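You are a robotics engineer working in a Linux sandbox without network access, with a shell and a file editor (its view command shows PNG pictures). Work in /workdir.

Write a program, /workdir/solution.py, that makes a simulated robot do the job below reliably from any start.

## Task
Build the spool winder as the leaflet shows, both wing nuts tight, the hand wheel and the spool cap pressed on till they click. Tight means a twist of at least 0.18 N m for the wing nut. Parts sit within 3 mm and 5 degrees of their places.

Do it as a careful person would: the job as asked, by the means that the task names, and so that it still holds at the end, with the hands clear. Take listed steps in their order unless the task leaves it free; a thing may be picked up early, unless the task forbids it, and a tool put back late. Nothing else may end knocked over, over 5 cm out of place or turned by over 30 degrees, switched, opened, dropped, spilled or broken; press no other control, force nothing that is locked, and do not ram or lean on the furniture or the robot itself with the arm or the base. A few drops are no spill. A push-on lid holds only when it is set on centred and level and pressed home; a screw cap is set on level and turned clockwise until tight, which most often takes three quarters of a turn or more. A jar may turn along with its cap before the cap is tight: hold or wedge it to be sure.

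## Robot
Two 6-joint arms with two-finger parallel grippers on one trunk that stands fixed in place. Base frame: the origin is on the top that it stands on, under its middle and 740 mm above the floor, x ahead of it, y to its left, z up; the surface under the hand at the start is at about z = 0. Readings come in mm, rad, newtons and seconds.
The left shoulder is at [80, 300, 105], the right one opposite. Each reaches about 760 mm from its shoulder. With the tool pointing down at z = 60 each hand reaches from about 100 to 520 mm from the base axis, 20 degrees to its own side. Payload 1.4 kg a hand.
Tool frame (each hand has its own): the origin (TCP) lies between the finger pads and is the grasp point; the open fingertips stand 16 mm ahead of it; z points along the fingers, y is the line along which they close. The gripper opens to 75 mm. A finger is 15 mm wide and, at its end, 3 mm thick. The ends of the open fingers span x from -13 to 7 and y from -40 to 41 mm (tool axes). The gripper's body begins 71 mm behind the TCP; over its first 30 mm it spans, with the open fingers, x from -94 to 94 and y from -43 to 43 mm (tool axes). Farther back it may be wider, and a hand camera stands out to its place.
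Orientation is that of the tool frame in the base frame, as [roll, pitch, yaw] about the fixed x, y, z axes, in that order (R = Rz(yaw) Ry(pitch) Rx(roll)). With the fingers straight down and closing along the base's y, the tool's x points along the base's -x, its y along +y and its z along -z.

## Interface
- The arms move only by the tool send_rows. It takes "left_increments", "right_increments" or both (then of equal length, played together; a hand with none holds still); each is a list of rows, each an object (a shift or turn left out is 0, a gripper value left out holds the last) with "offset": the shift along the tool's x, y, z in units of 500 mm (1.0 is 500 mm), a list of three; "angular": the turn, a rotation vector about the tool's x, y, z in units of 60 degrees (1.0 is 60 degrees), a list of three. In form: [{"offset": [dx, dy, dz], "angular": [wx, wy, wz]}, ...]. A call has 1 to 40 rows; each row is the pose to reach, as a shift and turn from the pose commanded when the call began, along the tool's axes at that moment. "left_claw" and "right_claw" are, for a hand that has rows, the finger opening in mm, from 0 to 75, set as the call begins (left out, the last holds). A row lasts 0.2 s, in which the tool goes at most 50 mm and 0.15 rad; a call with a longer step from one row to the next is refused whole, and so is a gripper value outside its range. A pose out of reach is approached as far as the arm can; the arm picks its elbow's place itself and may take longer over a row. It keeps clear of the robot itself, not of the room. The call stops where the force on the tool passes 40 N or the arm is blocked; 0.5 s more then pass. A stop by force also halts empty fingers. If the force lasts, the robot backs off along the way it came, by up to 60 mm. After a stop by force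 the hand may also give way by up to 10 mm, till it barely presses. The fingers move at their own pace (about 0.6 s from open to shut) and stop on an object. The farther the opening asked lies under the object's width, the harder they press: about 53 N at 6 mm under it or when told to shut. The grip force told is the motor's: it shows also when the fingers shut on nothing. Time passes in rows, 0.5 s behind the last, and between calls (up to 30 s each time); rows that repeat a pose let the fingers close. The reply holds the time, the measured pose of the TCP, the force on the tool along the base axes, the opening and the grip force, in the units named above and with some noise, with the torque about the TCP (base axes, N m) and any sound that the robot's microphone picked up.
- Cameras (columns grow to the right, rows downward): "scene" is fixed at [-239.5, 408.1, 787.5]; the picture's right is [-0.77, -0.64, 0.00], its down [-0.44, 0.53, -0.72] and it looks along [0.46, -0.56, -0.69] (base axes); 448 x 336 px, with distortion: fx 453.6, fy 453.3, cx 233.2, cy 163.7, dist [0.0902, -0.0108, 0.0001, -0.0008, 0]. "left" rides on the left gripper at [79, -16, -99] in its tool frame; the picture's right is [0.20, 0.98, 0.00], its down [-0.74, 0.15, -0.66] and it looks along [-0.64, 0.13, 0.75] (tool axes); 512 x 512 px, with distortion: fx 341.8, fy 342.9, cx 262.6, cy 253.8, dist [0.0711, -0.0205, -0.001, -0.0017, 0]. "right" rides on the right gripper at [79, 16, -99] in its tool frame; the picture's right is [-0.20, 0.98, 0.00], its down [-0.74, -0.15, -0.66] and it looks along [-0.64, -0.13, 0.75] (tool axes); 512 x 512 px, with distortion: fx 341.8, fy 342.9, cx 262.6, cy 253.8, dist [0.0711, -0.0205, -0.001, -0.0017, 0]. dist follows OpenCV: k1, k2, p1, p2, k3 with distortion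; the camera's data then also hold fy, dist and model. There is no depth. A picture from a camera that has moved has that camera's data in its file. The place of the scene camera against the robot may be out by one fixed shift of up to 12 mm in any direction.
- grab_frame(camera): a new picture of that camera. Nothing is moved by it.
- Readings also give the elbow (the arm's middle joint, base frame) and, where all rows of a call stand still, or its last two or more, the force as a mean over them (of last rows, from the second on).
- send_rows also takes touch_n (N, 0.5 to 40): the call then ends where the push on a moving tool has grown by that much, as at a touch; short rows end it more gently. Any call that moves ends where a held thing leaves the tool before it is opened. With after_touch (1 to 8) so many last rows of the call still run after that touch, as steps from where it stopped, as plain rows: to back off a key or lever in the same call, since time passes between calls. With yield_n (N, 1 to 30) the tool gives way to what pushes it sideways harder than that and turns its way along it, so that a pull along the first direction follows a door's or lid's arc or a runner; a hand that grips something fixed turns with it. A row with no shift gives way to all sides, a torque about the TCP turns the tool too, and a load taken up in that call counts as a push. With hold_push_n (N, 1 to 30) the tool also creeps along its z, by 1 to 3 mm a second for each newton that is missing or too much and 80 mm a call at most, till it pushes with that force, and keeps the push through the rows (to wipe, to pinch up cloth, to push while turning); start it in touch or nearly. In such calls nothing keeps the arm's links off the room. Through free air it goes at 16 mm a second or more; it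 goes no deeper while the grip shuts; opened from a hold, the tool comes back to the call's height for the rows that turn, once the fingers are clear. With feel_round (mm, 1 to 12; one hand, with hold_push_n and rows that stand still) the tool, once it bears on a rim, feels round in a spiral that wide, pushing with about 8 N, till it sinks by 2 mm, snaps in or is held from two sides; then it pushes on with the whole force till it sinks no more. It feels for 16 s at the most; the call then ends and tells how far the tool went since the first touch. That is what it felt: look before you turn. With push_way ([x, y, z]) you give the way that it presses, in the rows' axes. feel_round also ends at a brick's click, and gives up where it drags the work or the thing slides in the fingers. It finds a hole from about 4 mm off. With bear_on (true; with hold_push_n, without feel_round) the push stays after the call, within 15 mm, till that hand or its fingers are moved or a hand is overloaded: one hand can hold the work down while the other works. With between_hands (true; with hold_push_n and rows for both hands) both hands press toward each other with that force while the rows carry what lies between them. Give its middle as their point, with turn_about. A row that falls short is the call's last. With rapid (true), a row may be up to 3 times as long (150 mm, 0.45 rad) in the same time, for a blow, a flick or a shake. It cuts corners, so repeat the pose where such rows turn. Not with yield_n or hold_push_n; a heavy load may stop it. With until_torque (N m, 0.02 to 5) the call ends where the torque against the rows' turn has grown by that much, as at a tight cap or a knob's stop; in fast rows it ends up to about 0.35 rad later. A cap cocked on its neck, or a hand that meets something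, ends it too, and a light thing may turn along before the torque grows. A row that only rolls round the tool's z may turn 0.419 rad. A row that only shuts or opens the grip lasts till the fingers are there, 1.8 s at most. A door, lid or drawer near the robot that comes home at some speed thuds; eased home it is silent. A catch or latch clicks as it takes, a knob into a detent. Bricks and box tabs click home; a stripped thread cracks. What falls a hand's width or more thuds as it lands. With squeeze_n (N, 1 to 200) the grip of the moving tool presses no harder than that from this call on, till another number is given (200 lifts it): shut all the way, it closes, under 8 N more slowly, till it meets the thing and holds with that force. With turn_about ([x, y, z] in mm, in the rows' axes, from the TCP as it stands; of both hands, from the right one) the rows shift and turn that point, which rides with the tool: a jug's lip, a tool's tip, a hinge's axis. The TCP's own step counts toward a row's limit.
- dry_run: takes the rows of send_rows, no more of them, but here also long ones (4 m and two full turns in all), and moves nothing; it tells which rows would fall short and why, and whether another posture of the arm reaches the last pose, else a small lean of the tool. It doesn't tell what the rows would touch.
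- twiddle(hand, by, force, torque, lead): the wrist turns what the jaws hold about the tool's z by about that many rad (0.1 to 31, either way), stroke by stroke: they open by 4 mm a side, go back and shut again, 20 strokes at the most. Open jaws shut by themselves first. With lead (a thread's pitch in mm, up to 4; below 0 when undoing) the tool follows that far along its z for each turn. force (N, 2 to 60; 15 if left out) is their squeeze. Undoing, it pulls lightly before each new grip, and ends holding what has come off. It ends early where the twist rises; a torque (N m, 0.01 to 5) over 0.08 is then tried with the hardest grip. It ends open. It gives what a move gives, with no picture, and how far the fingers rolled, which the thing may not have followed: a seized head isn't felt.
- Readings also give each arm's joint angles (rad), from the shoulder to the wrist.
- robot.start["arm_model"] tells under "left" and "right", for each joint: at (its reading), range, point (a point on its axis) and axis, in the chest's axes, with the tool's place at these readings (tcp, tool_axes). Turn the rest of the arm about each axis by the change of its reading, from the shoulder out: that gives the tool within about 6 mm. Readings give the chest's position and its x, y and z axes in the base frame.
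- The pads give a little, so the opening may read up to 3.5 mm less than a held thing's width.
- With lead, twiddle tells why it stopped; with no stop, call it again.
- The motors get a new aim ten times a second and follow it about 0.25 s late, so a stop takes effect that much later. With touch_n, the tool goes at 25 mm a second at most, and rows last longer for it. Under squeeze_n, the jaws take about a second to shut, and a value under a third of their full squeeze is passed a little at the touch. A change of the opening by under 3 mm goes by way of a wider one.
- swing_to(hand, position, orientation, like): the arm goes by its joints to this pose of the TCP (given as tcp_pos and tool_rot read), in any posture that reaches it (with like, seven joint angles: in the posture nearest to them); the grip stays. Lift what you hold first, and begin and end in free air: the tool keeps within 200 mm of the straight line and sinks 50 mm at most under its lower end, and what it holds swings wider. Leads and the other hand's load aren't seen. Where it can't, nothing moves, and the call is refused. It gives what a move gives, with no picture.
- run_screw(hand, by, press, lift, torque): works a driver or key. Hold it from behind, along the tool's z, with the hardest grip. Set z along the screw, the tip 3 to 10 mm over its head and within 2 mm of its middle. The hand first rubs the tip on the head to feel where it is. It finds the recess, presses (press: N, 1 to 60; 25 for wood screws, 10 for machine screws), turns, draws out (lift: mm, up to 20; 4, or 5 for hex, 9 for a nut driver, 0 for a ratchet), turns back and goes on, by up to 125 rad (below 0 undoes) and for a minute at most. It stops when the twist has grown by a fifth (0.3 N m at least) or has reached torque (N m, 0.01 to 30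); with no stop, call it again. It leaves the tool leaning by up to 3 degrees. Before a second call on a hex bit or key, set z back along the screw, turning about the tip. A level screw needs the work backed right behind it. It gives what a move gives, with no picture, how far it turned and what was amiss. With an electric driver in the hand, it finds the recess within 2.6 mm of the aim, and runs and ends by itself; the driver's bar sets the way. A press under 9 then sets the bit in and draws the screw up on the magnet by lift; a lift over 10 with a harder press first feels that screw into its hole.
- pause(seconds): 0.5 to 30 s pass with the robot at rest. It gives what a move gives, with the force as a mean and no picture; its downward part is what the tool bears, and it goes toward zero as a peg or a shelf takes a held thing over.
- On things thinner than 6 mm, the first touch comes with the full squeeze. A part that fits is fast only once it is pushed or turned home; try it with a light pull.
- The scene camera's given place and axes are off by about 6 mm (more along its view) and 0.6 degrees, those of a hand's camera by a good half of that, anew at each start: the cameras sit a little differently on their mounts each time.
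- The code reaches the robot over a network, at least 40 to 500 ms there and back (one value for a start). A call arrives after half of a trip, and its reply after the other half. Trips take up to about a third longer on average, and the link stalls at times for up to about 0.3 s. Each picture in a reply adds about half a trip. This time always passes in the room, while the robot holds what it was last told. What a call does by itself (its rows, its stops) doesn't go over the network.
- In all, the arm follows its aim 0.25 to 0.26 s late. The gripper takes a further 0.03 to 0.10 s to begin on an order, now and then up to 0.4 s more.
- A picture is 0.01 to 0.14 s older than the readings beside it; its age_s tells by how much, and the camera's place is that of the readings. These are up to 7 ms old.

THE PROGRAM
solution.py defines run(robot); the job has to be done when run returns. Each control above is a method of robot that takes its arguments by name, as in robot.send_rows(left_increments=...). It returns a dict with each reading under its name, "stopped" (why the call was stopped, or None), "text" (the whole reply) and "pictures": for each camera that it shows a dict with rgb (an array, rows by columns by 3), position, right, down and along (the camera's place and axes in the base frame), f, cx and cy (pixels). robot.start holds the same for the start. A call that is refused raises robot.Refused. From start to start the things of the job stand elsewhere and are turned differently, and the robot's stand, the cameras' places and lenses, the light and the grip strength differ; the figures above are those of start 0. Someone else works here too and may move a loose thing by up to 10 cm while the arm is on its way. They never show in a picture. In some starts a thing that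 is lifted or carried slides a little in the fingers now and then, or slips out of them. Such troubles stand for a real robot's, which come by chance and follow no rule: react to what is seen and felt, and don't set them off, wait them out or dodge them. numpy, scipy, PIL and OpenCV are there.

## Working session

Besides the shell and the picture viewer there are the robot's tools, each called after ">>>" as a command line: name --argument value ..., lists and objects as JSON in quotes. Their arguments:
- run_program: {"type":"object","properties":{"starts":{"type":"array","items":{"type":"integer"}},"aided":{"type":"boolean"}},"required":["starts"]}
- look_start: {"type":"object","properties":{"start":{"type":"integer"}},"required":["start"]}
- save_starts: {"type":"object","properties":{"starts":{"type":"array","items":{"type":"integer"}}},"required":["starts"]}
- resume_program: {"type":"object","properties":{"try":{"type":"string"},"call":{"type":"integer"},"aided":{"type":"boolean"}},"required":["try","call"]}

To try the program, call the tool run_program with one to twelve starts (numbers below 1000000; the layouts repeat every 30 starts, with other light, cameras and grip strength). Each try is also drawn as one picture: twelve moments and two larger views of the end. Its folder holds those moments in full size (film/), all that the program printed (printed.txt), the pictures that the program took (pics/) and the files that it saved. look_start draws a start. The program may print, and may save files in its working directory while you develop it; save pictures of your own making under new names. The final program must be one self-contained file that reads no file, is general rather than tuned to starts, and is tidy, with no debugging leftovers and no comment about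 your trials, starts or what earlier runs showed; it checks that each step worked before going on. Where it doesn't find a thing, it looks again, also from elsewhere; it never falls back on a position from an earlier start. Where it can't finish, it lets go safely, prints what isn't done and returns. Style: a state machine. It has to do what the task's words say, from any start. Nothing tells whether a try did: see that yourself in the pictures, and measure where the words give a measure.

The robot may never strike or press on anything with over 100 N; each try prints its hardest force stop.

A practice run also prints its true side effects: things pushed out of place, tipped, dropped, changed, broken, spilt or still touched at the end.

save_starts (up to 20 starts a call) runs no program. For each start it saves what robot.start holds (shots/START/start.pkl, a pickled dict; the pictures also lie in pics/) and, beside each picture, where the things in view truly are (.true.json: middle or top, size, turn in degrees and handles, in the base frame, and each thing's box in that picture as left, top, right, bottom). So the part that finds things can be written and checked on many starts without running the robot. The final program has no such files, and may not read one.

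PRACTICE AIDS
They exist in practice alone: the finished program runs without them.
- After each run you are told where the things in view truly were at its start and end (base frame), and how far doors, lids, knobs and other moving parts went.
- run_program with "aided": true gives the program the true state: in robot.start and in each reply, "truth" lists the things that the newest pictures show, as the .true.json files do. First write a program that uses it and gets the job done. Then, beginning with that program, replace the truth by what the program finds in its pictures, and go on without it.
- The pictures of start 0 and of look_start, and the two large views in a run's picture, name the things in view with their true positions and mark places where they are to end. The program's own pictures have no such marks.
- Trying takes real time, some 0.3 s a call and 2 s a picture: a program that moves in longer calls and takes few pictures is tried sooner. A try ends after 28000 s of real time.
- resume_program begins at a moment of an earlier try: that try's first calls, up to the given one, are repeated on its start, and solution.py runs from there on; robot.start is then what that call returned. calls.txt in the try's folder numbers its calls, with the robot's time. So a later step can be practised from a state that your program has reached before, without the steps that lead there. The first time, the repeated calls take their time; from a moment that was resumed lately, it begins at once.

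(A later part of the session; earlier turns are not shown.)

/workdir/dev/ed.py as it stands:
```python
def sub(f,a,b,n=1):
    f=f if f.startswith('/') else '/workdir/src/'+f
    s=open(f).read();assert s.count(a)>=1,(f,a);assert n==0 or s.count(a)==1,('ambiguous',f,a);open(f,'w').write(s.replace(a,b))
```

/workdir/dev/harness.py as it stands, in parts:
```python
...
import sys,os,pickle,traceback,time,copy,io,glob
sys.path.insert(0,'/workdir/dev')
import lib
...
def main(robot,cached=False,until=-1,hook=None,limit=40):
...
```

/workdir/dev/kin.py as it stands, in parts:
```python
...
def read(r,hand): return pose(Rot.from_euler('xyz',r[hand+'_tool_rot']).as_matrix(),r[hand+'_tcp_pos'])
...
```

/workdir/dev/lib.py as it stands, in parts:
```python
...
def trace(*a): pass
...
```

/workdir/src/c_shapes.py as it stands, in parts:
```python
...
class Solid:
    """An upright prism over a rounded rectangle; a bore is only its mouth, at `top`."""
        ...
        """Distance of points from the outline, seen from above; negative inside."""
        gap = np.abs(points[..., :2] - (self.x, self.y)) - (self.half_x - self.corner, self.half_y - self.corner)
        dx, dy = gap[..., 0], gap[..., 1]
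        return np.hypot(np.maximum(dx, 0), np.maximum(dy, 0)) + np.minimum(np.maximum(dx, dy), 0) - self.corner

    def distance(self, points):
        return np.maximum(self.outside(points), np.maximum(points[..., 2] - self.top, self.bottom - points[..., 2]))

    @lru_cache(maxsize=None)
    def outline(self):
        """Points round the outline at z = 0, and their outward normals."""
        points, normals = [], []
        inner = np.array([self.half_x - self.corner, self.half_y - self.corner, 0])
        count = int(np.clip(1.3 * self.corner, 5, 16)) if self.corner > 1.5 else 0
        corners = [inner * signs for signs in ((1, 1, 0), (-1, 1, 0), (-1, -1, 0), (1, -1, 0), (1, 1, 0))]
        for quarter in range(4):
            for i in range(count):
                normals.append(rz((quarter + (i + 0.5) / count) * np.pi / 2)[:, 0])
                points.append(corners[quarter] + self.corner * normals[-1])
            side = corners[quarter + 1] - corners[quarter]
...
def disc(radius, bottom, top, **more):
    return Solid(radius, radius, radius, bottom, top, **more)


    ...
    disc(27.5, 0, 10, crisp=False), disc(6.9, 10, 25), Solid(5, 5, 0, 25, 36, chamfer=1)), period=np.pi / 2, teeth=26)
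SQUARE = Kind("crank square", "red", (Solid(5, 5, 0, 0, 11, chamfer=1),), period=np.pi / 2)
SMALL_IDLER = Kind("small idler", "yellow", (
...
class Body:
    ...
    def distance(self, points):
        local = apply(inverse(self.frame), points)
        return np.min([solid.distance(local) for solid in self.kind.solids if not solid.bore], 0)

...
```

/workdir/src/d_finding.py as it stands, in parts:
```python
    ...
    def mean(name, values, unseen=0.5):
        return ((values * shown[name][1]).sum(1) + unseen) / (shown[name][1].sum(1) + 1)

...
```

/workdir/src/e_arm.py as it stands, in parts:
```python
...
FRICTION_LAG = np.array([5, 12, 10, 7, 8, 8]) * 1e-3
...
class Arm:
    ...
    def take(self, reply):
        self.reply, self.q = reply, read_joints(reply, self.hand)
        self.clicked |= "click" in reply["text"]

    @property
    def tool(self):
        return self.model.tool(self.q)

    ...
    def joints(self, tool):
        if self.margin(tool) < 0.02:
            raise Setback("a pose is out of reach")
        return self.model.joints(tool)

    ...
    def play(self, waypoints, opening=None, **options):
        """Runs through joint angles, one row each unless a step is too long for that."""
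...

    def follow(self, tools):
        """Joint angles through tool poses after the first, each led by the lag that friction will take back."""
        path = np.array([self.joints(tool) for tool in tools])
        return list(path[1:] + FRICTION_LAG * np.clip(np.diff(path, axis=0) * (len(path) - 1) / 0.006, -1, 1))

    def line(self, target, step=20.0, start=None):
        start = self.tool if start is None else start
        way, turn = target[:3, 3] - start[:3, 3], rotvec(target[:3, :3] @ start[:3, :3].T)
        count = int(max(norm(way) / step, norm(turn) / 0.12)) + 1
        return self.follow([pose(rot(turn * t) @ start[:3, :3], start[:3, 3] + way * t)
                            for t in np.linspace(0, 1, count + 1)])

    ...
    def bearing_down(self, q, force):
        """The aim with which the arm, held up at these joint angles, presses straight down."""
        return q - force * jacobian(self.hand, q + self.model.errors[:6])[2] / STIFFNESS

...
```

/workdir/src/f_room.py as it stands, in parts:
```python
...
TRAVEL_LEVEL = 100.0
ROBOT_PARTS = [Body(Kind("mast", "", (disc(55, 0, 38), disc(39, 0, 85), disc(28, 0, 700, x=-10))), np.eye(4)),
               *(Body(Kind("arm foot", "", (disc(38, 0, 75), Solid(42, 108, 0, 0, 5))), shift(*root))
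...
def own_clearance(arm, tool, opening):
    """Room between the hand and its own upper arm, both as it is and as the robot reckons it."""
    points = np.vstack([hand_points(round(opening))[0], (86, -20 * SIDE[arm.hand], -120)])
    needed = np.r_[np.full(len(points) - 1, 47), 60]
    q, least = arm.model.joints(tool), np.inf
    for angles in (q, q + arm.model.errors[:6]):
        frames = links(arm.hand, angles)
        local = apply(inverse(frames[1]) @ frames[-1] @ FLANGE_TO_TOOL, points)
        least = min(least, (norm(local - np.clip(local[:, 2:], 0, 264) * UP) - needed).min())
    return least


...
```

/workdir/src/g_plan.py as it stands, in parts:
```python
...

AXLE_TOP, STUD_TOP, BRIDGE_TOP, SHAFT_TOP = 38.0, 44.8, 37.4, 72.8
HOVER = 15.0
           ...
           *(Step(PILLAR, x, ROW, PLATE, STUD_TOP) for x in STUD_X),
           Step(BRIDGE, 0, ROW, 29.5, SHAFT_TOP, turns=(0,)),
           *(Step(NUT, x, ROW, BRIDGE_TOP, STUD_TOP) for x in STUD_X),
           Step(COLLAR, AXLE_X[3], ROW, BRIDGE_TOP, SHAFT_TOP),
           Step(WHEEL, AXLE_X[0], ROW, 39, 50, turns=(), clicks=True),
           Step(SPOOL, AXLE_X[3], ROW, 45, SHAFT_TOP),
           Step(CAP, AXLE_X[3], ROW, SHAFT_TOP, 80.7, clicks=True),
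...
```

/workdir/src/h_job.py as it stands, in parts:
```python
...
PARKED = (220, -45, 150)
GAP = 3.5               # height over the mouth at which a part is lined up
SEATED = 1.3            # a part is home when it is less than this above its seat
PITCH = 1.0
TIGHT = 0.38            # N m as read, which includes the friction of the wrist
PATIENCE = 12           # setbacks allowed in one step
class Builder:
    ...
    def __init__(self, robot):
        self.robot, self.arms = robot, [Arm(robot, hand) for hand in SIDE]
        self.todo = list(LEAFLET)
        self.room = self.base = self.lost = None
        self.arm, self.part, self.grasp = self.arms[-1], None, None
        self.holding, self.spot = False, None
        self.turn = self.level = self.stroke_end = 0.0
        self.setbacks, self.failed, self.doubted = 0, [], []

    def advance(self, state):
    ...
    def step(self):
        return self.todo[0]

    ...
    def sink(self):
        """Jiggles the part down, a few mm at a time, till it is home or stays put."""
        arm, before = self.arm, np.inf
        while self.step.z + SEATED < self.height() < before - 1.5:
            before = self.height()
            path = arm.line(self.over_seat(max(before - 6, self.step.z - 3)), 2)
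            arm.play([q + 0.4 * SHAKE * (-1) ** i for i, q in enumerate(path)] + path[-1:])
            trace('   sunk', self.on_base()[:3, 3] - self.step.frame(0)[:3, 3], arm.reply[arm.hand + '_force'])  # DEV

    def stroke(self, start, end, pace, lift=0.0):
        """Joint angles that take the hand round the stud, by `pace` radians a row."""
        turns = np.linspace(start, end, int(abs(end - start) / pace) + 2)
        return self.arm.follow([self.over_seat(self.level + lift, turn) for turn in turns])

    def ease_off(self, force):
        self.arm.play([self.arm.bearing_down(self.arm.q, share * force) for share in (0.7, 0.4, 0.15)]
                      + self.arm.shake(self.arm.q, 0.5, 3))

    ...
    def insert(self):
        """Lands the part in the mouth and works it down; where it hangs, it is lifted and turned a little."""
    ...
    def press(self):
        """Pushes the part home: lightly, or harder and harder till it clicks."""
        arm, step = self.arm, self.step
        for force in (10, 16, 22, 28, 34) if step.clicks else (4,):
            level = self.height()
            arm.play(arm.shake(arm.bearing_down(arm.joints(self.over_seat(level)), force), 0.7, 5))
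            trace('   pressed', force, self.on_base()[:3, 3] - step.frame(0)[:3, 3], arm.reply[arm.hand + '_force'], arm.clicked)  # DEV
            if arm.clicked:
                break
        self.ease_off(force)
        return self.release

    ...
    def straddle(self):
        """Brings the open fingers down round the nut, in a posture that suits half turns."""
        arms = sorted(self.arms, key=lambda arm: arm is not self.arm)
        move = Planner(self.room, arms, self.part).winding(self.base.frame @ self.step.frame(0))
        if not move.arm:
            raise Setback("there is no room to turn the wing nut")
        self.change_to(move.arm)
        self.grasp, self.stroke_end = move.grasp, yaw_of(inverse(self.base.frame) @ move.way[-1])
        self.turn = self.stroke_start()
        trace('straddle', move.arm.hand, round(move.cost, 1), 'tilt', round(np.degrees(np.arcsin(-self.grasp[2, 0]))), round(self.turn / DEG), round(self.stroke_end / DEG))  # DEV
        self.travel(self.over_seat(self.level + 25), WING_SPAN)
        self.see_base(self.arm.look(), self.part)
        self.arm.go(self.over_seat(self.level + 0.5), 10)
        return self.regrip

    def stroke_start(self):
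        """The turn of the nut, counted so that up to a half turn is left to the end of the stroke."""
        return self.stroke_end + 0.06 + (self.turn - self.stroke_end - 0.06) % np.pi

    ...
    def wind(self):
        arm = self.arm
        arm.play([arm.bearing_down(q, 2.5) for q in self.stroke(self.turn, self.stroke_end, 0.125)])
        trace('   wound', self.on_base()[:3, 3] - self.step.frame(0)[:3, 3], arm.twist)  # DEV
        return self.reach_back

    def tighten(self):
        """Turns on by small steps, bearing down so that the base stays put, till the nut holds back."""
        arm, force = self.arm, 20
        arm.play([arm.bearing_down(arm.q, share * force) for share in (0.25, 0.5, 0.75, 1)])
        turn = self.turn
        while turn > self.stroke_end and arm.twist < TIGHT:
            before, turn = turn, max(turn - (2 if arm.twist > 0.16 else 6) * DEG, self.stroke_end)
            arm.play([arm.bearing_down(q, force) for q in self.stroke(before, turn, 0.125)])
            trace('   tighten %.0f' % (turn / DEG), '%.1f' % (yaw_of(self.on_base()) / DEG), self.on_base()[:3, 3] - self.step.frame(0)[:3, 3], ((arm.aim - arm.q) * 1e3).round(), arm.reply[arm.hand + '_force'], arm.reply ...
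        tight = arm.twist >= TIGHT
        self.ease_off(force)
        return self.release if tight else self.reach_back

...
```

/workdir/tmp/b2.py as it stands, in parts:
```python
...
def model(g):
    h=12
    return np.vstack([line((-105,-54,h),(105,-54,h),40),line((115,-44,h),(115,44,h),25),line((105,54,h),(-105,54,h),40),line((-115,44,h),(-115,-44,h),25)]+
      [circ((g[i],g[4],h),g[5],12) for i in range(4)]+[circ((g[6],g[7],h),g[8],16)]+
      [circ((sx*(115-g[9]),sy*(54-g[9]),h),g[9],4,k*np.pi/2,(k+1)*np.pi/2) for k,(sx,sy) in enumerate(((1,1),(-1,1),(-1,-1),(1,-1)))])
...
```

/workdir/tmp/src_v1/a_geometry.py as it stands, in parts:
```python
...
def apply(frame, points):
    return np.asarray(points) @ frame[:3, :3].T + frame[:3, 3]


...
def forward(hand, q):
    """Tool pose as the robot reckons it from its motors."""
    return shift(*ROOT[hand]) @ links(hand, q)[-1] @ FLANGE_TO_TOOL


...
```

```bash
cd /workdir && python - <<'E'
import sys; sys.path.insert(0,'/workdir/dev')
from ed import sub
sub('f_room.py','''disc(39, 0, 85)''','''disc(39, 0, 110)''')
sub('f_room.py','''

@lru_cache(maxsize=None)
def hand_points''','''KEEP_OUT = Solid(42, 108, 0, 0, 52)     # the box round the foot of an arm that the robot will not enter


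@lru_cache(maxsize=None)
def hand_points''')
sub('f_room.py','''    """Room between the hand and its own upper arm, both as it is and as the robot reckons it."""''','''    """Room between the hand and the arms' feet or its own upper arm, as it is and as the robot reckons it."""''')
sub('f_room.py','''    q, least = arm.model.joints(tool), np.inf
''','''    q = arm.model.joints(tool)
    reckoned = apply(forward(arm.hand, q), points)
    least = KEEP_OUT.distance(reckoned - ROOT["left" if tool[1, 3] > 0 else "right"]).min() - 2
''')
sub('e_arm.py','''        self.clicked |= "click" in reply["text"]
''','''        self.clicked |= any(sound in reply["text"] for sound in ("snap", "click"))
''')
sub('e_arm.py','''    def follow(self, tools):''','''    def follow(self, tools, lead=1.0):''')
sub('e_arm.py','''path[1:] + FRICTION_LAG * np.clip''','''path[1:] + lead * FRICTION_LAG * np.clip''')
sub('e_arm.py','''    def line(self, target, step=20.0, start=None):''','''    def line(self, target, step=20.0, start=None, lead=1.0):''')
sub('e_arm.py','''for t in np.linspace(0, 1, count + 1)])''','''for t in np.linspace(0, 1, count + 1)], lead)''')
sub('g_plan.py','38.0, 44.8, 37.4, 72.8','38.0, 44.8, 37.9, 72.8')
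sub('g_plan.py','ROW, 29.5, SHAFT_TOP','ROW, 30, SHAFT_TOP')
sub('g_plan.py','ROW, 39, 50','ROW, 40, 50')
sub('g_plan.py','ROW, 45, SHAFT_TOP','ROW, 45.7, SHAFT_TOP')
sub('c_shapes.py','Solid(5, 5, 0, 0, 11, chamfer=1),)','Solid(5, 5, 0, 0, 10, chamfer=1),)')
sub('h_job.py','GAP = 3.5 ','GAP = 4.0 ')
sub('h_job.py','TIGHT = 0.38            # N m as read, which includes the friction of the wrist','TIGHT = 0.33            # N m beyond the twist of a nut that runs freely')
sub('h_job.py','self.step.z - 3)), 2)','self.step.z - 3)), 2, lead=0.5)')
sub('h_job.py','''        for force in (10, 16, 22, 28, 34) if step.clicks else (4,):''','''        for force in (8, 12, 16, 20, 24) if step.clicks else (4,):''')
sub('h_job.py','''        trace('   wound',''','''        self.free_twists.append(arm.twist)
        trace('   wound',''')
sub('h_job.py','''        self.turn = self.stroke_start()
''','''        self.turn, self.free_twists = self.stroke_start(), [0.05]
''')
sub('h_job.py','''        self.turn = self.level = self.stroke_end = 0.0
''','''        self.turn = self.level = self.stroke_end = 0.0
        self.free_twists = []
''')
s=open('/workdir/src/h_job.py').read();i=s.index('        arm, force = self.arm, 20');j=s.index("            trace('   tighten")
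s=s[:i]+'''        arm, force = self.arm, 13
        arm.play([arm.bearing_down(arm.q, share * force) for share in (0.25, 0.5, 0.75, 1)])
        turn, twists = self.turn, [0.0]
        while turn > self.stroke_end and np.mean(twists[-2:]) < TIGHT:
            before, turn = turn, max(turn - (4 if twists[-1] > 0.12 else 9) * DEG, self.stroke_end)
            arm.play([arm.bearing_down(q, force) for q in self.stroke(before, turn, 0.1)])
            twists.append(arm.twist - np.median(self.free_twists))
'''+s[j:]
s=s.replace("tight = arm.twist >= TIGHT\n        self.ease_off(force)\n        return self.release if tight else","self.ease_off(force)\n        return self.release if np.mean(twists[-2:]) >= TIGHT else")
open('/workdir/src/h_job.py','w').write(s)
E
cat > solution.py <<'E'
import sys; sys.path.insert(0,'/workdir/dev')
import harness
def hook(b,st):
    if b.setbacks>4: raise SystemExit('setbacks')
    return st
def run(robot): harness.main(robot,cached=True,hook=hook,limit=55)
E
(python tmp/i1.py old 0 1 3 4 & python tmp/i1.py old 9 10 11 5; wait) | grep -o "^[0-9]* \|[a-z]*:NONE[^]]*]\|[a-z]*:F[^>]*>[^ ]*\|[a-z]*:[rl][-0-9/.]*\[[a-z ]*\]" | tr '\n' ' '
```

```text
0  nut:Fl26/1.9[450. -50.]>r10/0.2Wr10/4.0 9  1  10  nut:Fl18/3.0[450.   0.]>r18/1.0Wr-0/2.9 3  nut:Fl26/3.5[ 200. -150.]>r10/0.1Wr10/4.0 11  4  cap:NONE[ 623. -523.] 5  
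```

>>> run_program --starts '[12,13,14,16,18,19,20,21,22,23,26,28]' --aided true

```text
start 12: the program ran to its end; ended at 245 s after 143 calls; force stops 0; side effects: none; picture: runs/020_start12/film.png
truly, at the start (base frame, mm): winder base middle [334.0, -5.0, 23.0], turned -96.0 degrees; steel axle middle [152.0, -138.0, 21.0], turned -90.0 degrees; steel axle middle [151.0, -170.0, 21.0], turned -90.0 degrees; steel axle middle [151.0, -202.0, 21.0], turned -90.0 degrees; steel axle middle [151.0, -234.0, 21.0], turned -90.0 degrees; crank gear middle [394.0, 170.0, 18.0], turned 162.0 degrees; small idler gear middle [149.0, 221.0, 8.0], turned -76.0 degrees; large idler gear middle [223.0, 123.0, 8.0], turned -85.0 degrees; winder pillar middle [356.0, 361.0, 8.0], turned 87.0 degrees; winder pillar middle [144.0, 37.0, 8.0], turned 155.0 degrees; winder bridge middle [452.0, -1.0, 4.0], turned -94.0 degrees; spool collar middle [229.0, -97.0, 4.0], turned 84.0 degrees; empty sample spool middle [437.0, -256.0, 13.0], turned -111.0 degrees; guide post middle [159.0, -348.0, 32.0], turned -51.0 degrees; guide roller middle [540.0, -290.0, 7.0], turned -36.0 degrees; wing nut middle [372.0, 284.0, 8.0], turned -165.0 degrees
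truly, at the end (base frame, mm): winder base middle [334.0, -5.0, 23.0], turned -96.0 degrees; steel axle middle [358.0, 49.0, 21.0], turned -51.0 degrees; steel axle middle [354.0, 9.0, 21.0], turned -82.0 degrees; steel axle middle [151.0, -235.0, 21.0], turned -90.0 degrees; crank gear middle [394.0, 170.0, 18.0], turned 162.0 degrees; small idler gear middle [149.0, 221.0, 8.0], turned -76.0 degrees; large idler gear middle [223.0, 123.0, 8.0], turned -85.0 degrees; spindle gear middle [246.0, 267.0, 33.0], turned 177.0 degrees; winder pillar middle [356.0, 361.0, 8.0], turned 87.0 degrees; winder bridge middle [452.0, -1.0, 4.0], turned -94.0 degrees; empty sample spool middle [437.0, -256.0, 13.0], turned -111.0 degrees; guide post middle [159.0, -348.0, 32.0], turned -51.0 degrees; guide roller middle [540.0, -290.0, 7.0], turned -36.0 degrees; wing nut middle [372.0, 284.0, 8.0], turned -165.0 degrees; wing nut middle [189.0, 342.0, 8.0], turned -61.0 degrees; hand wheel middle [330.0, -230.0, 21.0], turned -70.0 degrees
approach: the arm fell short
recover: stopped in row 4 (left hand): the arm was blocked (arm near the other arm); the commanded pose is now the measured one
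approach: the arm fell short
approach: the arm fell short
approach: the arm fell short
left 16

start 13: the program ran to its end; ended at 750 s after 352 calls; force stops 0; side effects: none; picture: runs/020_start13/film.png
truly, at the start (base frame, mm): winder base middle [237.0, -24.0, 23.0], turned -166.0 degrees; steel axle middle [242.0, -179.0, 21.0], turned -87.0 degrees; steel axle middle [243.0, -211.0, 21.0], turned -87.0 degrees; steel axle middle [245.0, -243.0, 21.0], turned -87.0 degrees; steel axle middle [247.0, -275.0, 21.0], turned -87.0 degrees; crank gear middle [362.0, 118.0, 18.0], turned -72.0 degrees; small idler gear middle [427.0, 211.0, 8.0], turned -30.0 degrees; spindle gear middle [126.0, 182.0, 33.0], turned 89.0 degrees; winder pillar middle [392.0, 326.0, 8.0], turned -116.0 degrees; winder pillar middle [453.0, 16.0, 8.0], turned 2.0 degrees; winder bridge middle [408.0, -59.0, 4.0], turned 91.0 degrees; spool collar middle [114.0, -164.0, 4.0], turned -135.0 degrees; empty sample spool middle [436.0, -340.0, 13.0], turned 152.0 degrees; guide post middle [475.0, -101.0, 32.0], turned 145.0 degrees; guide roller middle [298.0, -306.0, 7.0], turned 109.0 degrees; wing nut middle [273.0, 130.0, 8.0], turned -21.0 degrees
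truly, at the end (base frame, mm): winder base middle [237.0, -24.0, 23.0], turned -166.0 degrees; steel axle middle [296.0, -28.0, 21.0], turned -61.0 degrees; steel axle middle [257.0, -38.0, 21.0], turned -47.0 degrees; steel axle middle [223.0, -46.0, 21.0], turned -31.0 degrees; steel axle middle [192.0, -361.0, 4.0], turned -54.0 degrees; crank gear middle [362.0, 118.0, 18.0], turned -72.0 degrees; small idler gear middle [427.0, 211.0, 8.0], turned -30.0 degrees; large idler gear middle [293.0, 206.0, 8.0], turned 103.0 degrees; spindle gear middle [126.0, 182.0, 33.0], turned 89.0 degrees; winder pillar middle [392.0, 326.0, 8.0], turned -116.0 degrees; winder pillar middle [453.0, 16.0, 8.0], turned 2.0 degrees; winder bridge middle [408.0, -59.0, 4.0], turned 91.0 degrees; spool collar middle [114.0, -164.0, 4.0], turned -135.0 degrees; empty sample spool middle [436.0, -340.0, 13.0], turned 152.0 degrees; guide post middle [475.0, -101.0, 32.0], turned 145.0 degrees; guide roller middle [298.0, -306.0, 7.0], turned 109.0 degrees
carry: stopped in row 9 (right hand): the held thing left the tool; the commanded pose is now the measured one
approach: the axle is not where it was
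approach: the axle is not where it was
search: the axle is nowhere to be seen
choose: there is no way to take the axle to its seat
left 16

start 14: the program ran to its end; ended at 1248 s after 685 calls; force stops 0; side effects: none; picture: runs/020_start14/film.png
truly, at the start (base frame, mm): winder base middle [327.0, -320.0, 23.0], turned -90.0 degrees; steel axle middle [236.0, -518.0, 21.0], turned -80.0 degrees; steel axle middle [242.0, -549.0, 21.0], turned -80.0 degrees; steel axle middle [247.0, -581.0, 21.0], turned -80.0 degrees; steel axle middle [253.0, -612.0, 21.0], turned -80.0 degrees; crank gear middle [349.0, -123.0, 18.0], turned -84.0 degrees; small idler gear middle [424.0, -157.0, 8.0], turned -48.0 degrees; large idler gear middle [161.0, -216.0, 8.0], turned 12.0 degrees; spindle gear middle [174.0, 47.0, 33.0], turned 83.0 degrees; winder pillar middle [416.0, -61.0, 8.0], turned -98.0 degrees; winder bridge middle [457.0, -322.0, 4.0], turned -98.0 degrees; spool collar middle [440.0, -498.0, 4.0], turned -40.0 degrees; empty sample spool middle [201.0, -338.0, 13.0], turned 81.0 degrees; guide post middle [93.0, -456.0, 32.0], turned 5.0 degrees; guide roller middle [139.0, -426.0, 7.0], turned -53.0 degrees; hand wheel middle [333.0, -592.0, 21.0], turned -78.0 degrees
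truly, at the end (base frame, mm): winder base middle [319.0, -315.0, 23.0], turned -95.0 degrees; steel axle middle [338.0, -300.0, 21.0], turned -39.0 degrees; crank gear middle [341.0, -260.0, 32.0], turned -119.0 degrees; small idler gear middle [338.0, -301.0, 22.0], turned -141.0 degrees; large idler gear middle [335.0, -334.0, 22.0], turned -54.0 degrees; spindle gear middle [332.0, -368.0, 47.0], turned -13.0 degrees; winder pillar middle [328.0, -416.0, 22.0], turned -38.0 degrees; winder pillar middle [345.0, -217.0, 22.0], turned -81.0 degrees; winder bridge middle [336.0, -316.0, 34.0], turned -95.0 degrees; spool collar middle [440.0, -498.0, 4.0], turned -40.0 degrees; empty sample spool middle [201.0, -338.0, 13.0], turned 81.0 degrees; guide post middle [93.0, -456.0, 32.0], turned 5.0 degrees; guide roller middle [139.0, -426.0, 7.0], turned -53.0 degrees; wing nut middle [345.0, -217.0, 46.0], turned 72.0 degrees; hand wheel middle [333.0, -592.0, 21.0], turned -78.0 degrees; spool cap middle [455.0, -555.0, 7.0], turned 77.0 degrees
insert: the axle does not go down
insert: the axle does not go down
approach: the pillar is not where it was
approach: the wing nut is not where it was
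approach: the wing nut is not where it was
approach: the wing nut is not where it was
search: the wing nut is nowhere to be seen
search: the wing nut is nowhere to be seen
left 7

start 16: the program ran to its end; ended at 598 s after 354 calls; force stops 0; side effects: wd nut1 is still touched; wd pillar1 does not stay where it was left; picture: runs/020_start16/film.png
truly, at the start (base frame, mm): winder base middle [333.0, -228.0, 23.0], turned -96.0 degrees; steel axle middle [276.0, -383.0, 21.0], turned -85.0 degrees; steel axle middle [282.0, -447.0, 21.0], turned -85.0 degrees; steel axle middle [285.0, -479.0, 21.0], turned -85.0 degrees; crank gear middle [301.0, -40.0, 18.0], turned -60.0 degrees; small idler gear middle [196.0, -52.0, 8.0], turned 172.0 degrees; large idler gear middle [188.0, -229.0, 8.0], turned 139.0 degrees; spindle gear middle [281.0, 105.0, 33.0], turned 114.0 degrees; winder pillar middle [447.0, -363.0, 8.0], turned 179.0 degrees; winder pillar middle [174.0, -131.0, 8.0], turned 103.0 degrees; winder bridge middle [433.0, -217.0, 4.0], turned -90.0 degrees; spool collar middle [80.0, -486.0, 4.0], turned -1.0 degrees; empty sample spool middle [426.0, -529.0, 13.0], turned 107.0 degrees; guide post middle [230.0, -330.0, 32.0], turned -104.0 degrees; guide roller middle [547.0, -488.0, 7.0], turned -101.0 degrees; wing nut middle [126.0, 50.0, 8.0], turned -142.0 degrees
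truly, at the end (base frame, mm): winder base middle [449.0, -414.0, 94.0], turned 11.0 degrees; steel axle middle [435.0, -398.0, 105.0], turned 68.0 degrees; crank gear middle [411.0, -405.0, 138.0], turned 27.0 degrees; small idler gear middle [435.0, -398.0, 106.0], turned -85.0 degrees; large idler gear middle [462.0, -393.0, 85.0], turned -71.0 degrees; spindle gear middle [505.0, -390.0, 84.0], turned 178.0 degrees; winder pillar middle [526.0, -381.0, 35.0], turned -75.0 degrees; winder pillar middle [370.0, -411.0, 157.0], turned -160.0 degrees; winder bridge middle [455.0, -397.0, 105.0], turned 11.0 degrees; spool collar middle [80.0, -486.0, 4.0], turned -1.0 degrees; empty sample spool middle [424.0, -551.0, 13.0], turned 97.0 degrees; guide post middle [230.0, -330.0, 32.0], turned -104.0 degrees; guide roller middle [547.0, -488.0, 7.0], turned -101.0 degrees; wing nut middle [126.0, 50.0, 8.0], turned -142.0 degrees; wing nut middle [388.0, -412.0, 180.0], turned -36.0 degrees; hand wheel middle [429.0, -432.0, 21.0], turned -117.0 degrees
insert: the axle does not go down
start_thread: the wing nut is beside its stud
align: the base is not where it was
search: a pose is out of reach
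recover: a pose is out of reach
recover: a pose is out of reach
left 8

start 18: the program ran to its end; ended at 1342 s after 708 calls; force stops 0; side effects: none; picture: runs/020_start18/film.png
truly, at the start (base frame, mm): winder base middle [261.0, 35.0, 23.0], turned 9.0 degrees; crank gear middle [355.0, 170.0, 18.0], turned -105.0 degrees; large idler gear middle [155.0, 196.0, 8.0], turned -40.0 degrees; spindle gear middle [407.0, 319.0, 33.0], turned -152.0 degrees; winder pillar middle [307.0, 230.0, 8.0], turned 15.0 degrees; winder bridge middle [427.0, -54.0, 4.0], turned -89.0 degrees; spool collar middle [116.0, -112.0, 4.0], turned -67.0 degrees; empty sample spool middle [240.0, -99.0, 13.0], turned 14.0 degrees; guide post middle [372.0, -279.0, 32.0], turned 21.0 degrees; guide roller middle [147.0, -214.0, 7.0], turned -108.0 degrees; wing nut middle [228.0, 261.0, 8.0], turned -177.0 degrees; wing nut middle [292.0, 272.0, 8.0], turned -145.0 degrees; hand wheel middle [325.0, -98.0, 21.0], turned -178.0 degrees; spool cap middle [359.0, -348.0, 7.0], turned 14.0 degrees; fluted nut middle [400.0, 390.0, 6.0], turned -90.0 degrees; fluted nut middle [335.0, 400.0, 6.0], turned -90.0 degrees
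truly, at the end (base frame, mm): winder base middle [262.0, 35.0, 23.0], turned 9.0 degrees; crank gear middle [204.0, 44.0, 32.0], turned -136.0 degrees; small idler gear middle [243.0, 50.0, 22.0], turned -46.0 degrees; winder bridge middle [259.0, 52.0, 34.0], turned 9.0 degrees; guide post middle [268.0, -3.0, 36.0], turned 75.0 degrees; guide roller middle [268.0, -3.0, 58.0], turned -69.0 degrees; wing nut middle [160.0, 37.0, 46.0], turned 167.0 degrees; hand wheel middle [204.0, 44.0, 61.0], turned -138.0 degrees; terminal block middle [255.0, 463.0, 17.0], turned -90.0 degrees; terminal block middle [255.0, 427.0, 17.0], turned -90.0 degrees; terminal block middle [255.0, 499.0, 17.0], turned -90.0 degrees; flat fuse middle [255.0, 395.0, 16.0], turned -90.0 degrees; parts holder middle [255.0, 435.0, 7.0], turned -90.0 degrees; flat fuse middle [255.0, 367.0, 16.0], turned -90.0 degrees; hex spacer middle [140.0, -485.0, 5.0], turned -39.0 degrees; round spacer middle [115.0, -540.0, 5.0], turned -73.0 degrees
insert: the axle does not go down
insert: the axle does not go down
approach: the arm fell short
pick: the arm fell short
left 0

start 19: the program ran to its end; ended at 1927 s after 809 calls; force stops 0; side effects: wd wheel is still touched; picture: runs/020_start19/film.png
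truly, at the start (base frame, mm): winder base middle [186.0, -43.0, 23.0], turned -174.0 degrees; crank gear middle [365.0, 83.0, 18.0], turned -178.0 degrees; small idler gear middle [224.0, 234.0, 8.0], turned 9.0 degrees; large idler gear middle [275.0, 125.0, 8.0], turned -81.0 degrees; spindle gear middle [422.0, 318.0, 33.0], turned -6.0 degrees; winder pillar middle [303.0, 58.0, 8.0], turned 133.0 degrees; winder pillar middle [87.0, 67.0, 8.0], turned -29.0 degrees; winder bridge middle [375.0, -147.0, 4.0], turned -86.0 degrees; spool collar middle [447.0, -136.0, 4.0], turned 82.0 degrees; empty sample spool middle [344.0, -316.0, 13.0], turned -157.0 degrees; guide post middle [517.0, -321.0, 32.0], turned -126.0 degrees; guide roller middle [437.0, -264.0, 7.0], turned 164.0 degrees; wing nut middle [194.0, 77.0, 8.0], turned 98.0 degrees; wing nut middle [279.0, 193.0, 8.0], turned 161.0 degrees; hand wheel middle [141.0, -182.0, 21.0], turned -151.0 degrees; spool cap middle [481.0, -279.0, 7.0], turned -85.0 degrees
truly, at the end (base frame, mm): winder base middle [128.0, -190.0, 23.0], turned 99.0 degrees; crank gear middle [118.0, -249.0, 32.0], turned 68.0 degrees; large idler gear middle [107.0, -176.0, 22.0], turned 165.0 degrees; spindle gear middle [102.0, -142.0, 47.0], turned -163.0 degrees; winder bridge middle [110.0, -193.0, 34.0], turned 99.0 degrees; spool collar middle [447.0, -136.0, 4.0], turned 82.0 degrees; empty sample spool middle [344.0, -316.0, 13.0], turned -157.0 degrees; guide post middle [517.0, -321.0, 32.0], turned -126.0 degrees; guide roller middle [437.0, -264.0, 7.0], turned 164.0 degrees; wing nut middle [125.0, -292.0, 46.0], turned 27.0 degrees; wing nut middle [95.0, -94.0, 46.0], turned 36.0 degrees; hand wheel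 middle [17.0, -289.0, 23.0], turned 22.0 degrees; spool cap middle [481.0, -279.0, 7.0], turned -85.0 degrees; terminal block middle [255.0, 463.0, 17.0], turned -90.0 degrees; terminal block middle [255.0, 427.0, 17.0], turned -90.0 degrees; terminal block middle [255.0, 499.0, 17.0], turned -90.0 degrees
regrip: the base is not where it was
search: the base is nowhere to be seen
search: the base is nowhere to be seen
search: the base is nowhere to be seen
search: the base is nowhere to be seen
left 7

start 20: the program ran to its end; ended at 611 s after 340 calls; force stops 0; side effects: none; picture: runs/020_start20/film.png
truly, at the start (base frame, mm): winder base middle [327.0, -20.0, 23.0], turned -90.0 degrees; crank gear middle [368.0, 191.0, 18.0], turned -70.0 degrees; small idler gear middle [222.0, -11.0, 8.0], turned 45.0 degrees; large idler gear middle [144.0, 85.0, 8.0], turned -31.0 degrees; winder pillar middle [239.0, 80.0, 8.0], turned 123.0 degrees; winder pillar middle [154.0, 314.0, 8.0], turned -27.0 degrees; winder bridge middle [437.0, -30.0, 4.0], turned -81.0 degrees; spool collar middle [571.0, -330.0, 4.0], turned 61.0 degrees; empty sample spool middle [245.0, -286.0, 13.0], turned -45.0 degrees; guide post middle [447.0, -197.0, 32.0], turned 158.0 degrees; guide roller middle [230.0, -116.0, 7.0], turned -27.0 degrees; wing nut middle [444.0, 138.0, 8.0], turned -26.0 degrees; hand wheel middle [338.0, -238.0, 21.0], turned -64.0 degrees; spool cap middle [135.0, -350.0, 7.0], turned -7.0 degrees; fluted nut middle [400.0, 390.0, 6.0], turned -90.0 degrees; fluted nut middle [335.0, 400.0, 6.0], turned -90.0 degrees
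truly, at the end (base frame, mm): winder base middle [327.0, -20.0, 23.0], turned -90.0 degrees; steel axle middle [345.0, -4.0, 21.0], turned -45.0 degrees; steel axle middle [345.0, -38.0, 21.0], turned -80.0 degrees; crank gear middle [345.0, 36.0, 32.0], turned -97.0 degrees; small idler gear middle [345.0, -4.0, 22.0], turned 64.0 degrees; large idler gear middle [345.0, -38.0, 22.0], turned -47.0 degrees; spindle gear middle [345.0, -72.0, 47.0], turned 69.0 degrees; winder pillar middle [345.0, 80.0, 22.0], turned 108.0 degrees; winder pillar middle [154.0, 314.0, 8.0], turned -27.0 degrees; winder bridge middle [437.0, -30.0, 4.0], turned -81.0 degrees; spool collar middle [571.0, -330.0, 4.0], turned 61.0 degrees; guide post middle [447.0, -197.0, 32.0], turned 158.0 degrees; guide roller middle [230.0, -116.0, 7.0], turned -27.0 degrees; wing nut middle [444.0, 138.0, 8.0], turned -26.0 degrees; hand wheel middle [338.0, -238.0, 21.0], turned -64.0 degrees; terminal block middle [255.0, 463.0, 17.0], turned -90.0 degrees
approach: the arm fell short
approach: the arm fell short
approach: the arm fell short
approach: the arm fell short
approach: the arm fell short
left 10

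start 21: the program ran to its end; ended at 1688 s after 770 calls; force stops 0; side effects: none; picture: runs/020_start21/film.png
truly, at the start (base frame, mm): winder base middle [303.0, -1.0, 23.0], turned -91.0 degrees; steel axle middle [268.0, -211.0, 21.0], turned -94.0 degrees; steel axle middle [261.0, -307.0, 21.0], turned -94.0 degrees; crank gear middle [189.0, 240.0, 18.0], turned 19.0 degrees; small idler gear middle [478.0, 77.0, 8.0], turned 6.0 degrees; large idler gear middle [356.0, 209.0, 8.0], turned -171.0 degrees; spindle gear middle [262.0, 177.0, 33.0], turned -167.0 degrees; winder pillar middle [463.0, -195.0, 8.0], turned 63.0 degrees; winder pillar middle [408.0, -112.0, 8.0], turned -166.0 degrees; winder bridge middle [165.0, -9.0, 4.0], turned -73.0 degrees; spool collar middle [418.0, -22.0, 4.0], turned 100.0 degrees; empty sample spool middle [515.0, -305.0, 13.0], turned 90.0 degrees; guide post middle [410.0, -182.0, 32.0], turned 38.0 degrees; guide roller middle [161.0, -259.0, 7.0], turned -165.0 degrees; wing nut middle [459.0, 153.0, 8.0], turned 5.0 degrees; wing nut middle [423.0, 62.0, 8.0], turned -34.0 degrees
truly, at the end (base frame, mm): winder base middle [302.0, -2.0, 23.0], turned -95.0 degrees; steel axle middle [318.0, -22.0, 21.0], turned -83.0 degrees; steel axle middle [322.0, 12.0, 21.0], turned -57.0 degrees; crank gear middle [325.0, 52.0, 32.0], turned -30.0 degrees; small idler gear middle [322.0, 12.0, 22.0], turned 3.0 degrees; large idler gear middle [318.0, -22.0, 22.0], turned 130.0 degrees; spindle gear middle [315.0, -55.0, 47.0], turned 161.0 degrees; winder pillar middle [330.0, 96.0, 22.0], turned 98.0 degrees; winder bridge middle [320.0, -3.0, 34.0], turned -95.0 degrees; spool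 collar middle [315.0, -55.0, 42.0], turned 108.0 degrees; empty sample spool middle [315.0, -55.0, 59.0], turned 129.0 degrees; guide post middle [264.0, 1.0, 36.0], turned 78.0 degrees; wing nut middle [311.0, -103.0, 46.0], turned 89.0 degrees; wing nut middle [330.0, 96.0, 46.0], turned 3.0 degrees; hand wheel middle [325.0, 52.0, 61.0], turned -119.0 degrees; spool cap middle [315.0, -55.0, 79.0], turned 57.0 degrees
insert: the axle does not go down
carry: stopped in row 8 (left hand): the held thing left the tool; the commanded pose is now the measured one
insert: the spool cap does not go down
pick: the arm fell short
approach: the arm fell short
approach: the arm fell short
recover: the arm fell short
approach: the arm fell short
left 1

start 22: the program ran to its end; ended at 1285 s after 708 calls; force stops 0; side effects: wd wheel is still touched; picture: runs/020_start22/film.png
truly, at the start (base frame, mm): winder base middle [339.0, -290.0, 23.0], turned -89.0 degrees; steel axle middle [249.0, -515.0, 21.0], turned -97.0 degrees; steel axle middle [245.0, -546.0, 21.0], turned -97.0 degrees; steel axle middle [242.0, -578.0, 21.0], turned -97.0 degrees; steel axle middle [238.0, -610.0, 21.0], turned -97.0 degrees; crank gear middle [333.0, -117.0, 18.0], turned 61.0 degrees; small idler gear middle [228.0, -230.0, 8.0], turned 107.0 degrees; large idler gear middle [162.0, -331.0, 8.0], turned -79.0 degrees; spindle gear middle [324.0, 54.0, 33.0], turned 84.0 degrees; winder pillar middle [449.0, -152.0, 8.0], turned 7.0 degrees; winder pillar middle [318.0, -482.0, 8.0], turned -80.0 degrees; winder bridge middle [149.0, -515.0, 4.0], turned 70.0 degrees; spool collar middle [432.0, -473.0, 4.0], turned 37.0 degrees; empty sample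 spool middle [571.0, -611.0, 13.0], turned 156.0 degrees; guide post middle [479.0, -603.0, 32.0], turned 100.0 degrees; guide roller middle [421.0, -648.0, 7.0], turned 49.0 degrees
truly, at the end (base frame, mm): winder base middle [336.0, -290.0, 23.0], turned -90.0 degrees; steel axle middle [354.0, -308.0, 21.0], turned -44.0 degrees; steel axle middle [353.0, -274.0, 21.0], turned -33.0 degrees; crank gear middle [353.0, -234.0, 32.0], turned 43.0 degrees; small idler gear middle [353.0, -274.0, 22.0], turned -172.0 degrees; large idler gear middle [354.0, -308.0, 22.0], turned -92.0 degrees; spindle gear middle [354.0, -342.0, 47.0], turned 26.0 degrees; winder pillar middle [354.0, -190.0, 22.0], turned 52.0 degrees; winder pillar middle [354.0, -390.0, 22.0], turned -50.0 degrees; winder bridge middle [354.0, -290.0, 34.0], turned -90.0 degrees; spool collar middle [353.0, -342.0, 42.0], turned -8.0 degrees; guide post middle [479.0, -603.0, 32.0], turned 100.0 degrees; wing nut middle [354.0, -390.0, 46.0], turned -144.0 degrees; wing nut middle [353.0, -190.0, 46.0], turned 66.0 degrees; hand wheel middle [353.0, -234.0, 69.0], turned -152.0 degrees; spool cap middle [230.0, -345.0, 7.0], turned 109.0 degrees
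pick: the arm fell short
insert: the hand wheel does not go down
insert: the hand wheel does not go down
insert: the hand wheel does not go down
insert: the hand wheel does not go down
insert: the hand wheel does not go down
left 5

start 23: the program ran to its end; ended at 1619 s after 749 calls; force stops 0; side effects: none; picture: runs/020_start23/film.png
truly, at the start (base frame, mm): winder base middle [318.0, -222.0, 23.0], turned -96.0 degrees; steel axle middle [268.0, -422.0, 21.0], turned -76.0 degrees; steel axle middle [276.0, -453.0, 21.0], turned -76.0 degrees; steel axle middle [283.0, -484.0, 21.0], turned -76.0 degrees; crank gear middle [367.0, 8.0, 18.0], turned -23.0 degrees; small idler gear middle [264.0, 112.0, 8.0], turned 26.0 degrees; large idler gear middle [368.0, 93.0, 8.0], turned 33.0 degrees; spindle gear middle [297.0, -28.0, 33.0], turned -96.0 degrees; winder pillar middle [138.0, -5.0, 8.0], turned -91.0 degrees; winder pillar middle [113.0, -52.0, 8.0], turned 64.0 degrees; winder bridge middle [441.0, -239.0, 4.0], turned -103.0 degrees; spool collar middle [177.0, -462.0, 4.0], turned 35.0 degrees; empty sample spool middle [168.0, -374.0, 13.0], turned 54.0 degrees; guide post middle [151.0, -273.0, 32.0], turned -177.0 degrees; guide roller middle [357.0, -414.0, 7.0], turned 176.0 degrees; wing nut middle [431.0, 117.0, 8.0], turned -119.0 degrees
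truly, at the end (base frame, mm): winder base middle [318.0, -222.0, 23.0], turned -97.0 degrees; crank gear middle [342.0, -169.0, 32.0], turned -45.0 degrees; large idler gear middle [333.0, -242.0, 22.0], turned 27.0 degrees; spindle gear middle [330.0, -276.0, 47.0], turned -132.0 degrees; winder pillar middle [324.0, -324.0, 22.0], turned -18.0 degrees; winder bridge middle [335.0, -224.0, 34.0], turned -97.0 degrees; spool collar middle [329.0, -275.0, 42.0], turned 149.0 degrees; empty sample spool middle [330.0, -276.0, 59.0], turned 47.0 degrees; guide post middle [280.0, -218.0, 36.0], turned -140.0 degrees; guide roller middle [280.0, -218.0, 58.0], turned -147.0 degrees; wing nut middle [324.0, -324.0, 46.0], turned 49.0 degrees; wing nut middle [347.0, -125.0, 46.0], turned -103.0 degrees; hand wheel middle [342.0, -169.0, 61.0], turned -47.0 degrees; spool cap middle [330.0, -276.0, 79.0], turned 126.0 degrees; axle holder middle [275.0, -451.0, 7.0], turned -76.0 degrees; parts holder middle [255.0, 235.0, 7.0], turned -90.0 degrees
approach: the wing nut is not where it was
pick: the fingers came down on something
insert: the guide post does not go down
left 0

start 26: the program ran to its end; ended at 1368 s after 697 calls; force stops 0; side effects: wd wheel is still touched; picture: runs/020_start26/film.png
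truly, at the start (base frame, mm): winder base middle [211.0, -334.0, 23.0], turned -91.0 degrees; large idler gear middle [348.0, -433.0, 8.0], turned -10.0 degrees; spindle gear middle [333.0, -295.0, 33.0], turned 32.0 degrees; winder bridge middle [458.0, -351.0, 4.0], turned -97.0 degrees; spool collar middle [530.0, -642.0, 4.0], turned -48.0 degrees; empty sample spool middle [356.0, -601.0, 13.0], turned 11.0 degrees; guide post middle [395.0, -349.0, 32.0], turned 35.0 degrees; guide roller middle [191.0, -480.0, 7.0], turned 175.0 degrees; wing nut middle [399.0, -200.0, 8.0], turned 100.0 degrees; hand wheel middle [97.0, -467.0, 21.0], turned 36.0 degrees; spool cap middle [429.0, -528.0, 7.0], turned -46.0 degrees; control board middle [363.0, 350.0, 31.0], turned -90.0 degrees; fan bracket middle [395.0, 185.0, 7.0], turned -2.0 degrees; spool winder leaflet middle [606.0, -320.0, 133.0], turned -90.0 degrees; control board leaflet middle [606.0, 350.0, 133.0], turned -90.0 degrees; parts holder middle [255.0, 135.0, 7.0], turned -90.0 degrees
truly, at the end (base frame, mm): winder base middle [212.0, -333.0, 23.0], turned -92.0 degrees; steel axle middle [229.0, -352.0, 21.0], turned -80.0 degrees; steel axle middle [230.0, -318.0, 21.0], turned -80.0 degrees; crank gear middle [231.0, -278.0, 32.0], turned -37.0 degrees; small idler gear middle [230.0, -318.0, 22.0], turned 53.0 degrees; large idler gear middle [229.0, -352.0, 22.0], turned -59.0 degrees; spindle gear middle [228.0, -385.0, 47.0], turned 6.0 degrees; winder pillar middle [227.0, -434.0, 22.0], turned 155.0 degrees; winder pillar middle [232.0, -234.0, 22.0], turned -179.0 degrees; winder bridge middle [229.0, -333.0, 34.0], turned -92.0 degrees; spool collar middle [228.0, -385.0,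 42.0], turned -95.0 degrees; empty sample spool middle [356.0, -601.0, 13.0], turned 11.0 degrees; guide post middle [395.0, -349.0, 32.0], turned 35.0 degrees; guide roller middle [191.0, -480.0, 7.0], turned 175.0 degrees; wing nut middle [232.0, -234.0, 46.0], turned -112.0 degrees; wing nut middle [227.0, -434.0, 46.0], turned 19.0 degrees
insert: the axle does not go down
approach: the pillar is not where it was
insert: the hand wheel does not go down
insert: the hand wheel does not go down
insert: the hand wheel does not go down
insert: the hand wheel does not go down
insert: the hand wheel does not go down
left 5

start 28: the program ran to its end; ended at 1192 s after 598 calls; force stops 0; side effects: none; picture: runs/020_start28/film.png
truly, at the start (base frame, mm): winder base middle [328.0, -32.0, 23.0], turned -93.0 degrees; steel axle middle [250.0, -209.0, 21.0], turned -91.0 degrees; steel axle middle [249.0, -241.0, 21.0], turned -91.0 degrees; steel axle middle [249.0, -273.0, 21.0], turned -91.0 degrees; steel axle middle [248.0, -305.0, 21.0], turned -91.0 degrees; crank gear middle [170.0, -73.0, 18.0], turned 64.0 degrees; large idler gear middle [417.0, 208.0, 8.0], turned 60.0 degrees; spindle gear middle [171.0, 99.0, 33.0], turned -49.0 degrees; winder pillar middle [105.0, 26.0, 8.0], turned -114.0 degrees; winder bridge middle [446.0, -3.0, 4.0], turned -97.0 degrees; spool collar middle [596.0, -340.0, 4.0], turned 25.0 degrees; empty sample spool middle [137.0, -196.0, 13.0], turned 24.0 degrees; guide post middle [457.0, -287.0, 32.0], turned -117.0 degrees; guide roller middle [318.0, -245.0, 7.0], turned -94.0 degrees; wing nut middle [234.0, 72.0, 8.0], turned -118.0 degrees; hand wheel middle [385.0, -236.0, 21.0],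 turned 163.0 degrees
truly, at the end (base frame, mm): winder base middle [328.0, -32.0, 23.0], turned -93.0 degrees; steel axle middle [347.0, -17.0, 21.0], turned -82.0 degrees; steel axle middle [345.0, -51.0, 21.0], turned -51.0 degrees; crank gear middle [348.0, 23.0, 32.0], turned 85.0 degrees; small idler gear middle [347.0, -17.0, 22.0], turned -48.0 degrees; large idler gear middle [345.0, -51.0, 22.0], turned 28.0 degrees; spindle gear middle [343.0, -85.0, 47.0], turned -72.0 degrees; winder pillar middle [351.0, 67.0, 22.0], turned -101.0 degrees; winder bridge middle [446.0, -3.0, 4.0], turned -97.0 degrees; spool collar middle [596.0, -340.0, 4.0], turned 25.0 degrees; empty sample spool middle [137.0, -196.0, 13.0], turned 24.0 degrees; guide post middle [457.0, -287.0, 32.0], turned -117.0 degrees; guide roller middle [318.0, -245.0, 7.0], turned -94.0 degrees; hand wheel middle [385.0, -236.0, 21.0], turned 163.0 degrees; spool cap middle [338.0, -307.0, 7.0], turned 70.0 degrees; axle holder middle [246.0, -275.0, 7.0], turned -90.0 degrees
search: the pillar is nowhere to be seen
search: the pillar is nowhere to be seen
search: the pillar is nowhere to be seen
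search: the pillar is nowhere to be seen
search: the pillar is nowhere to be seen
left 10
```

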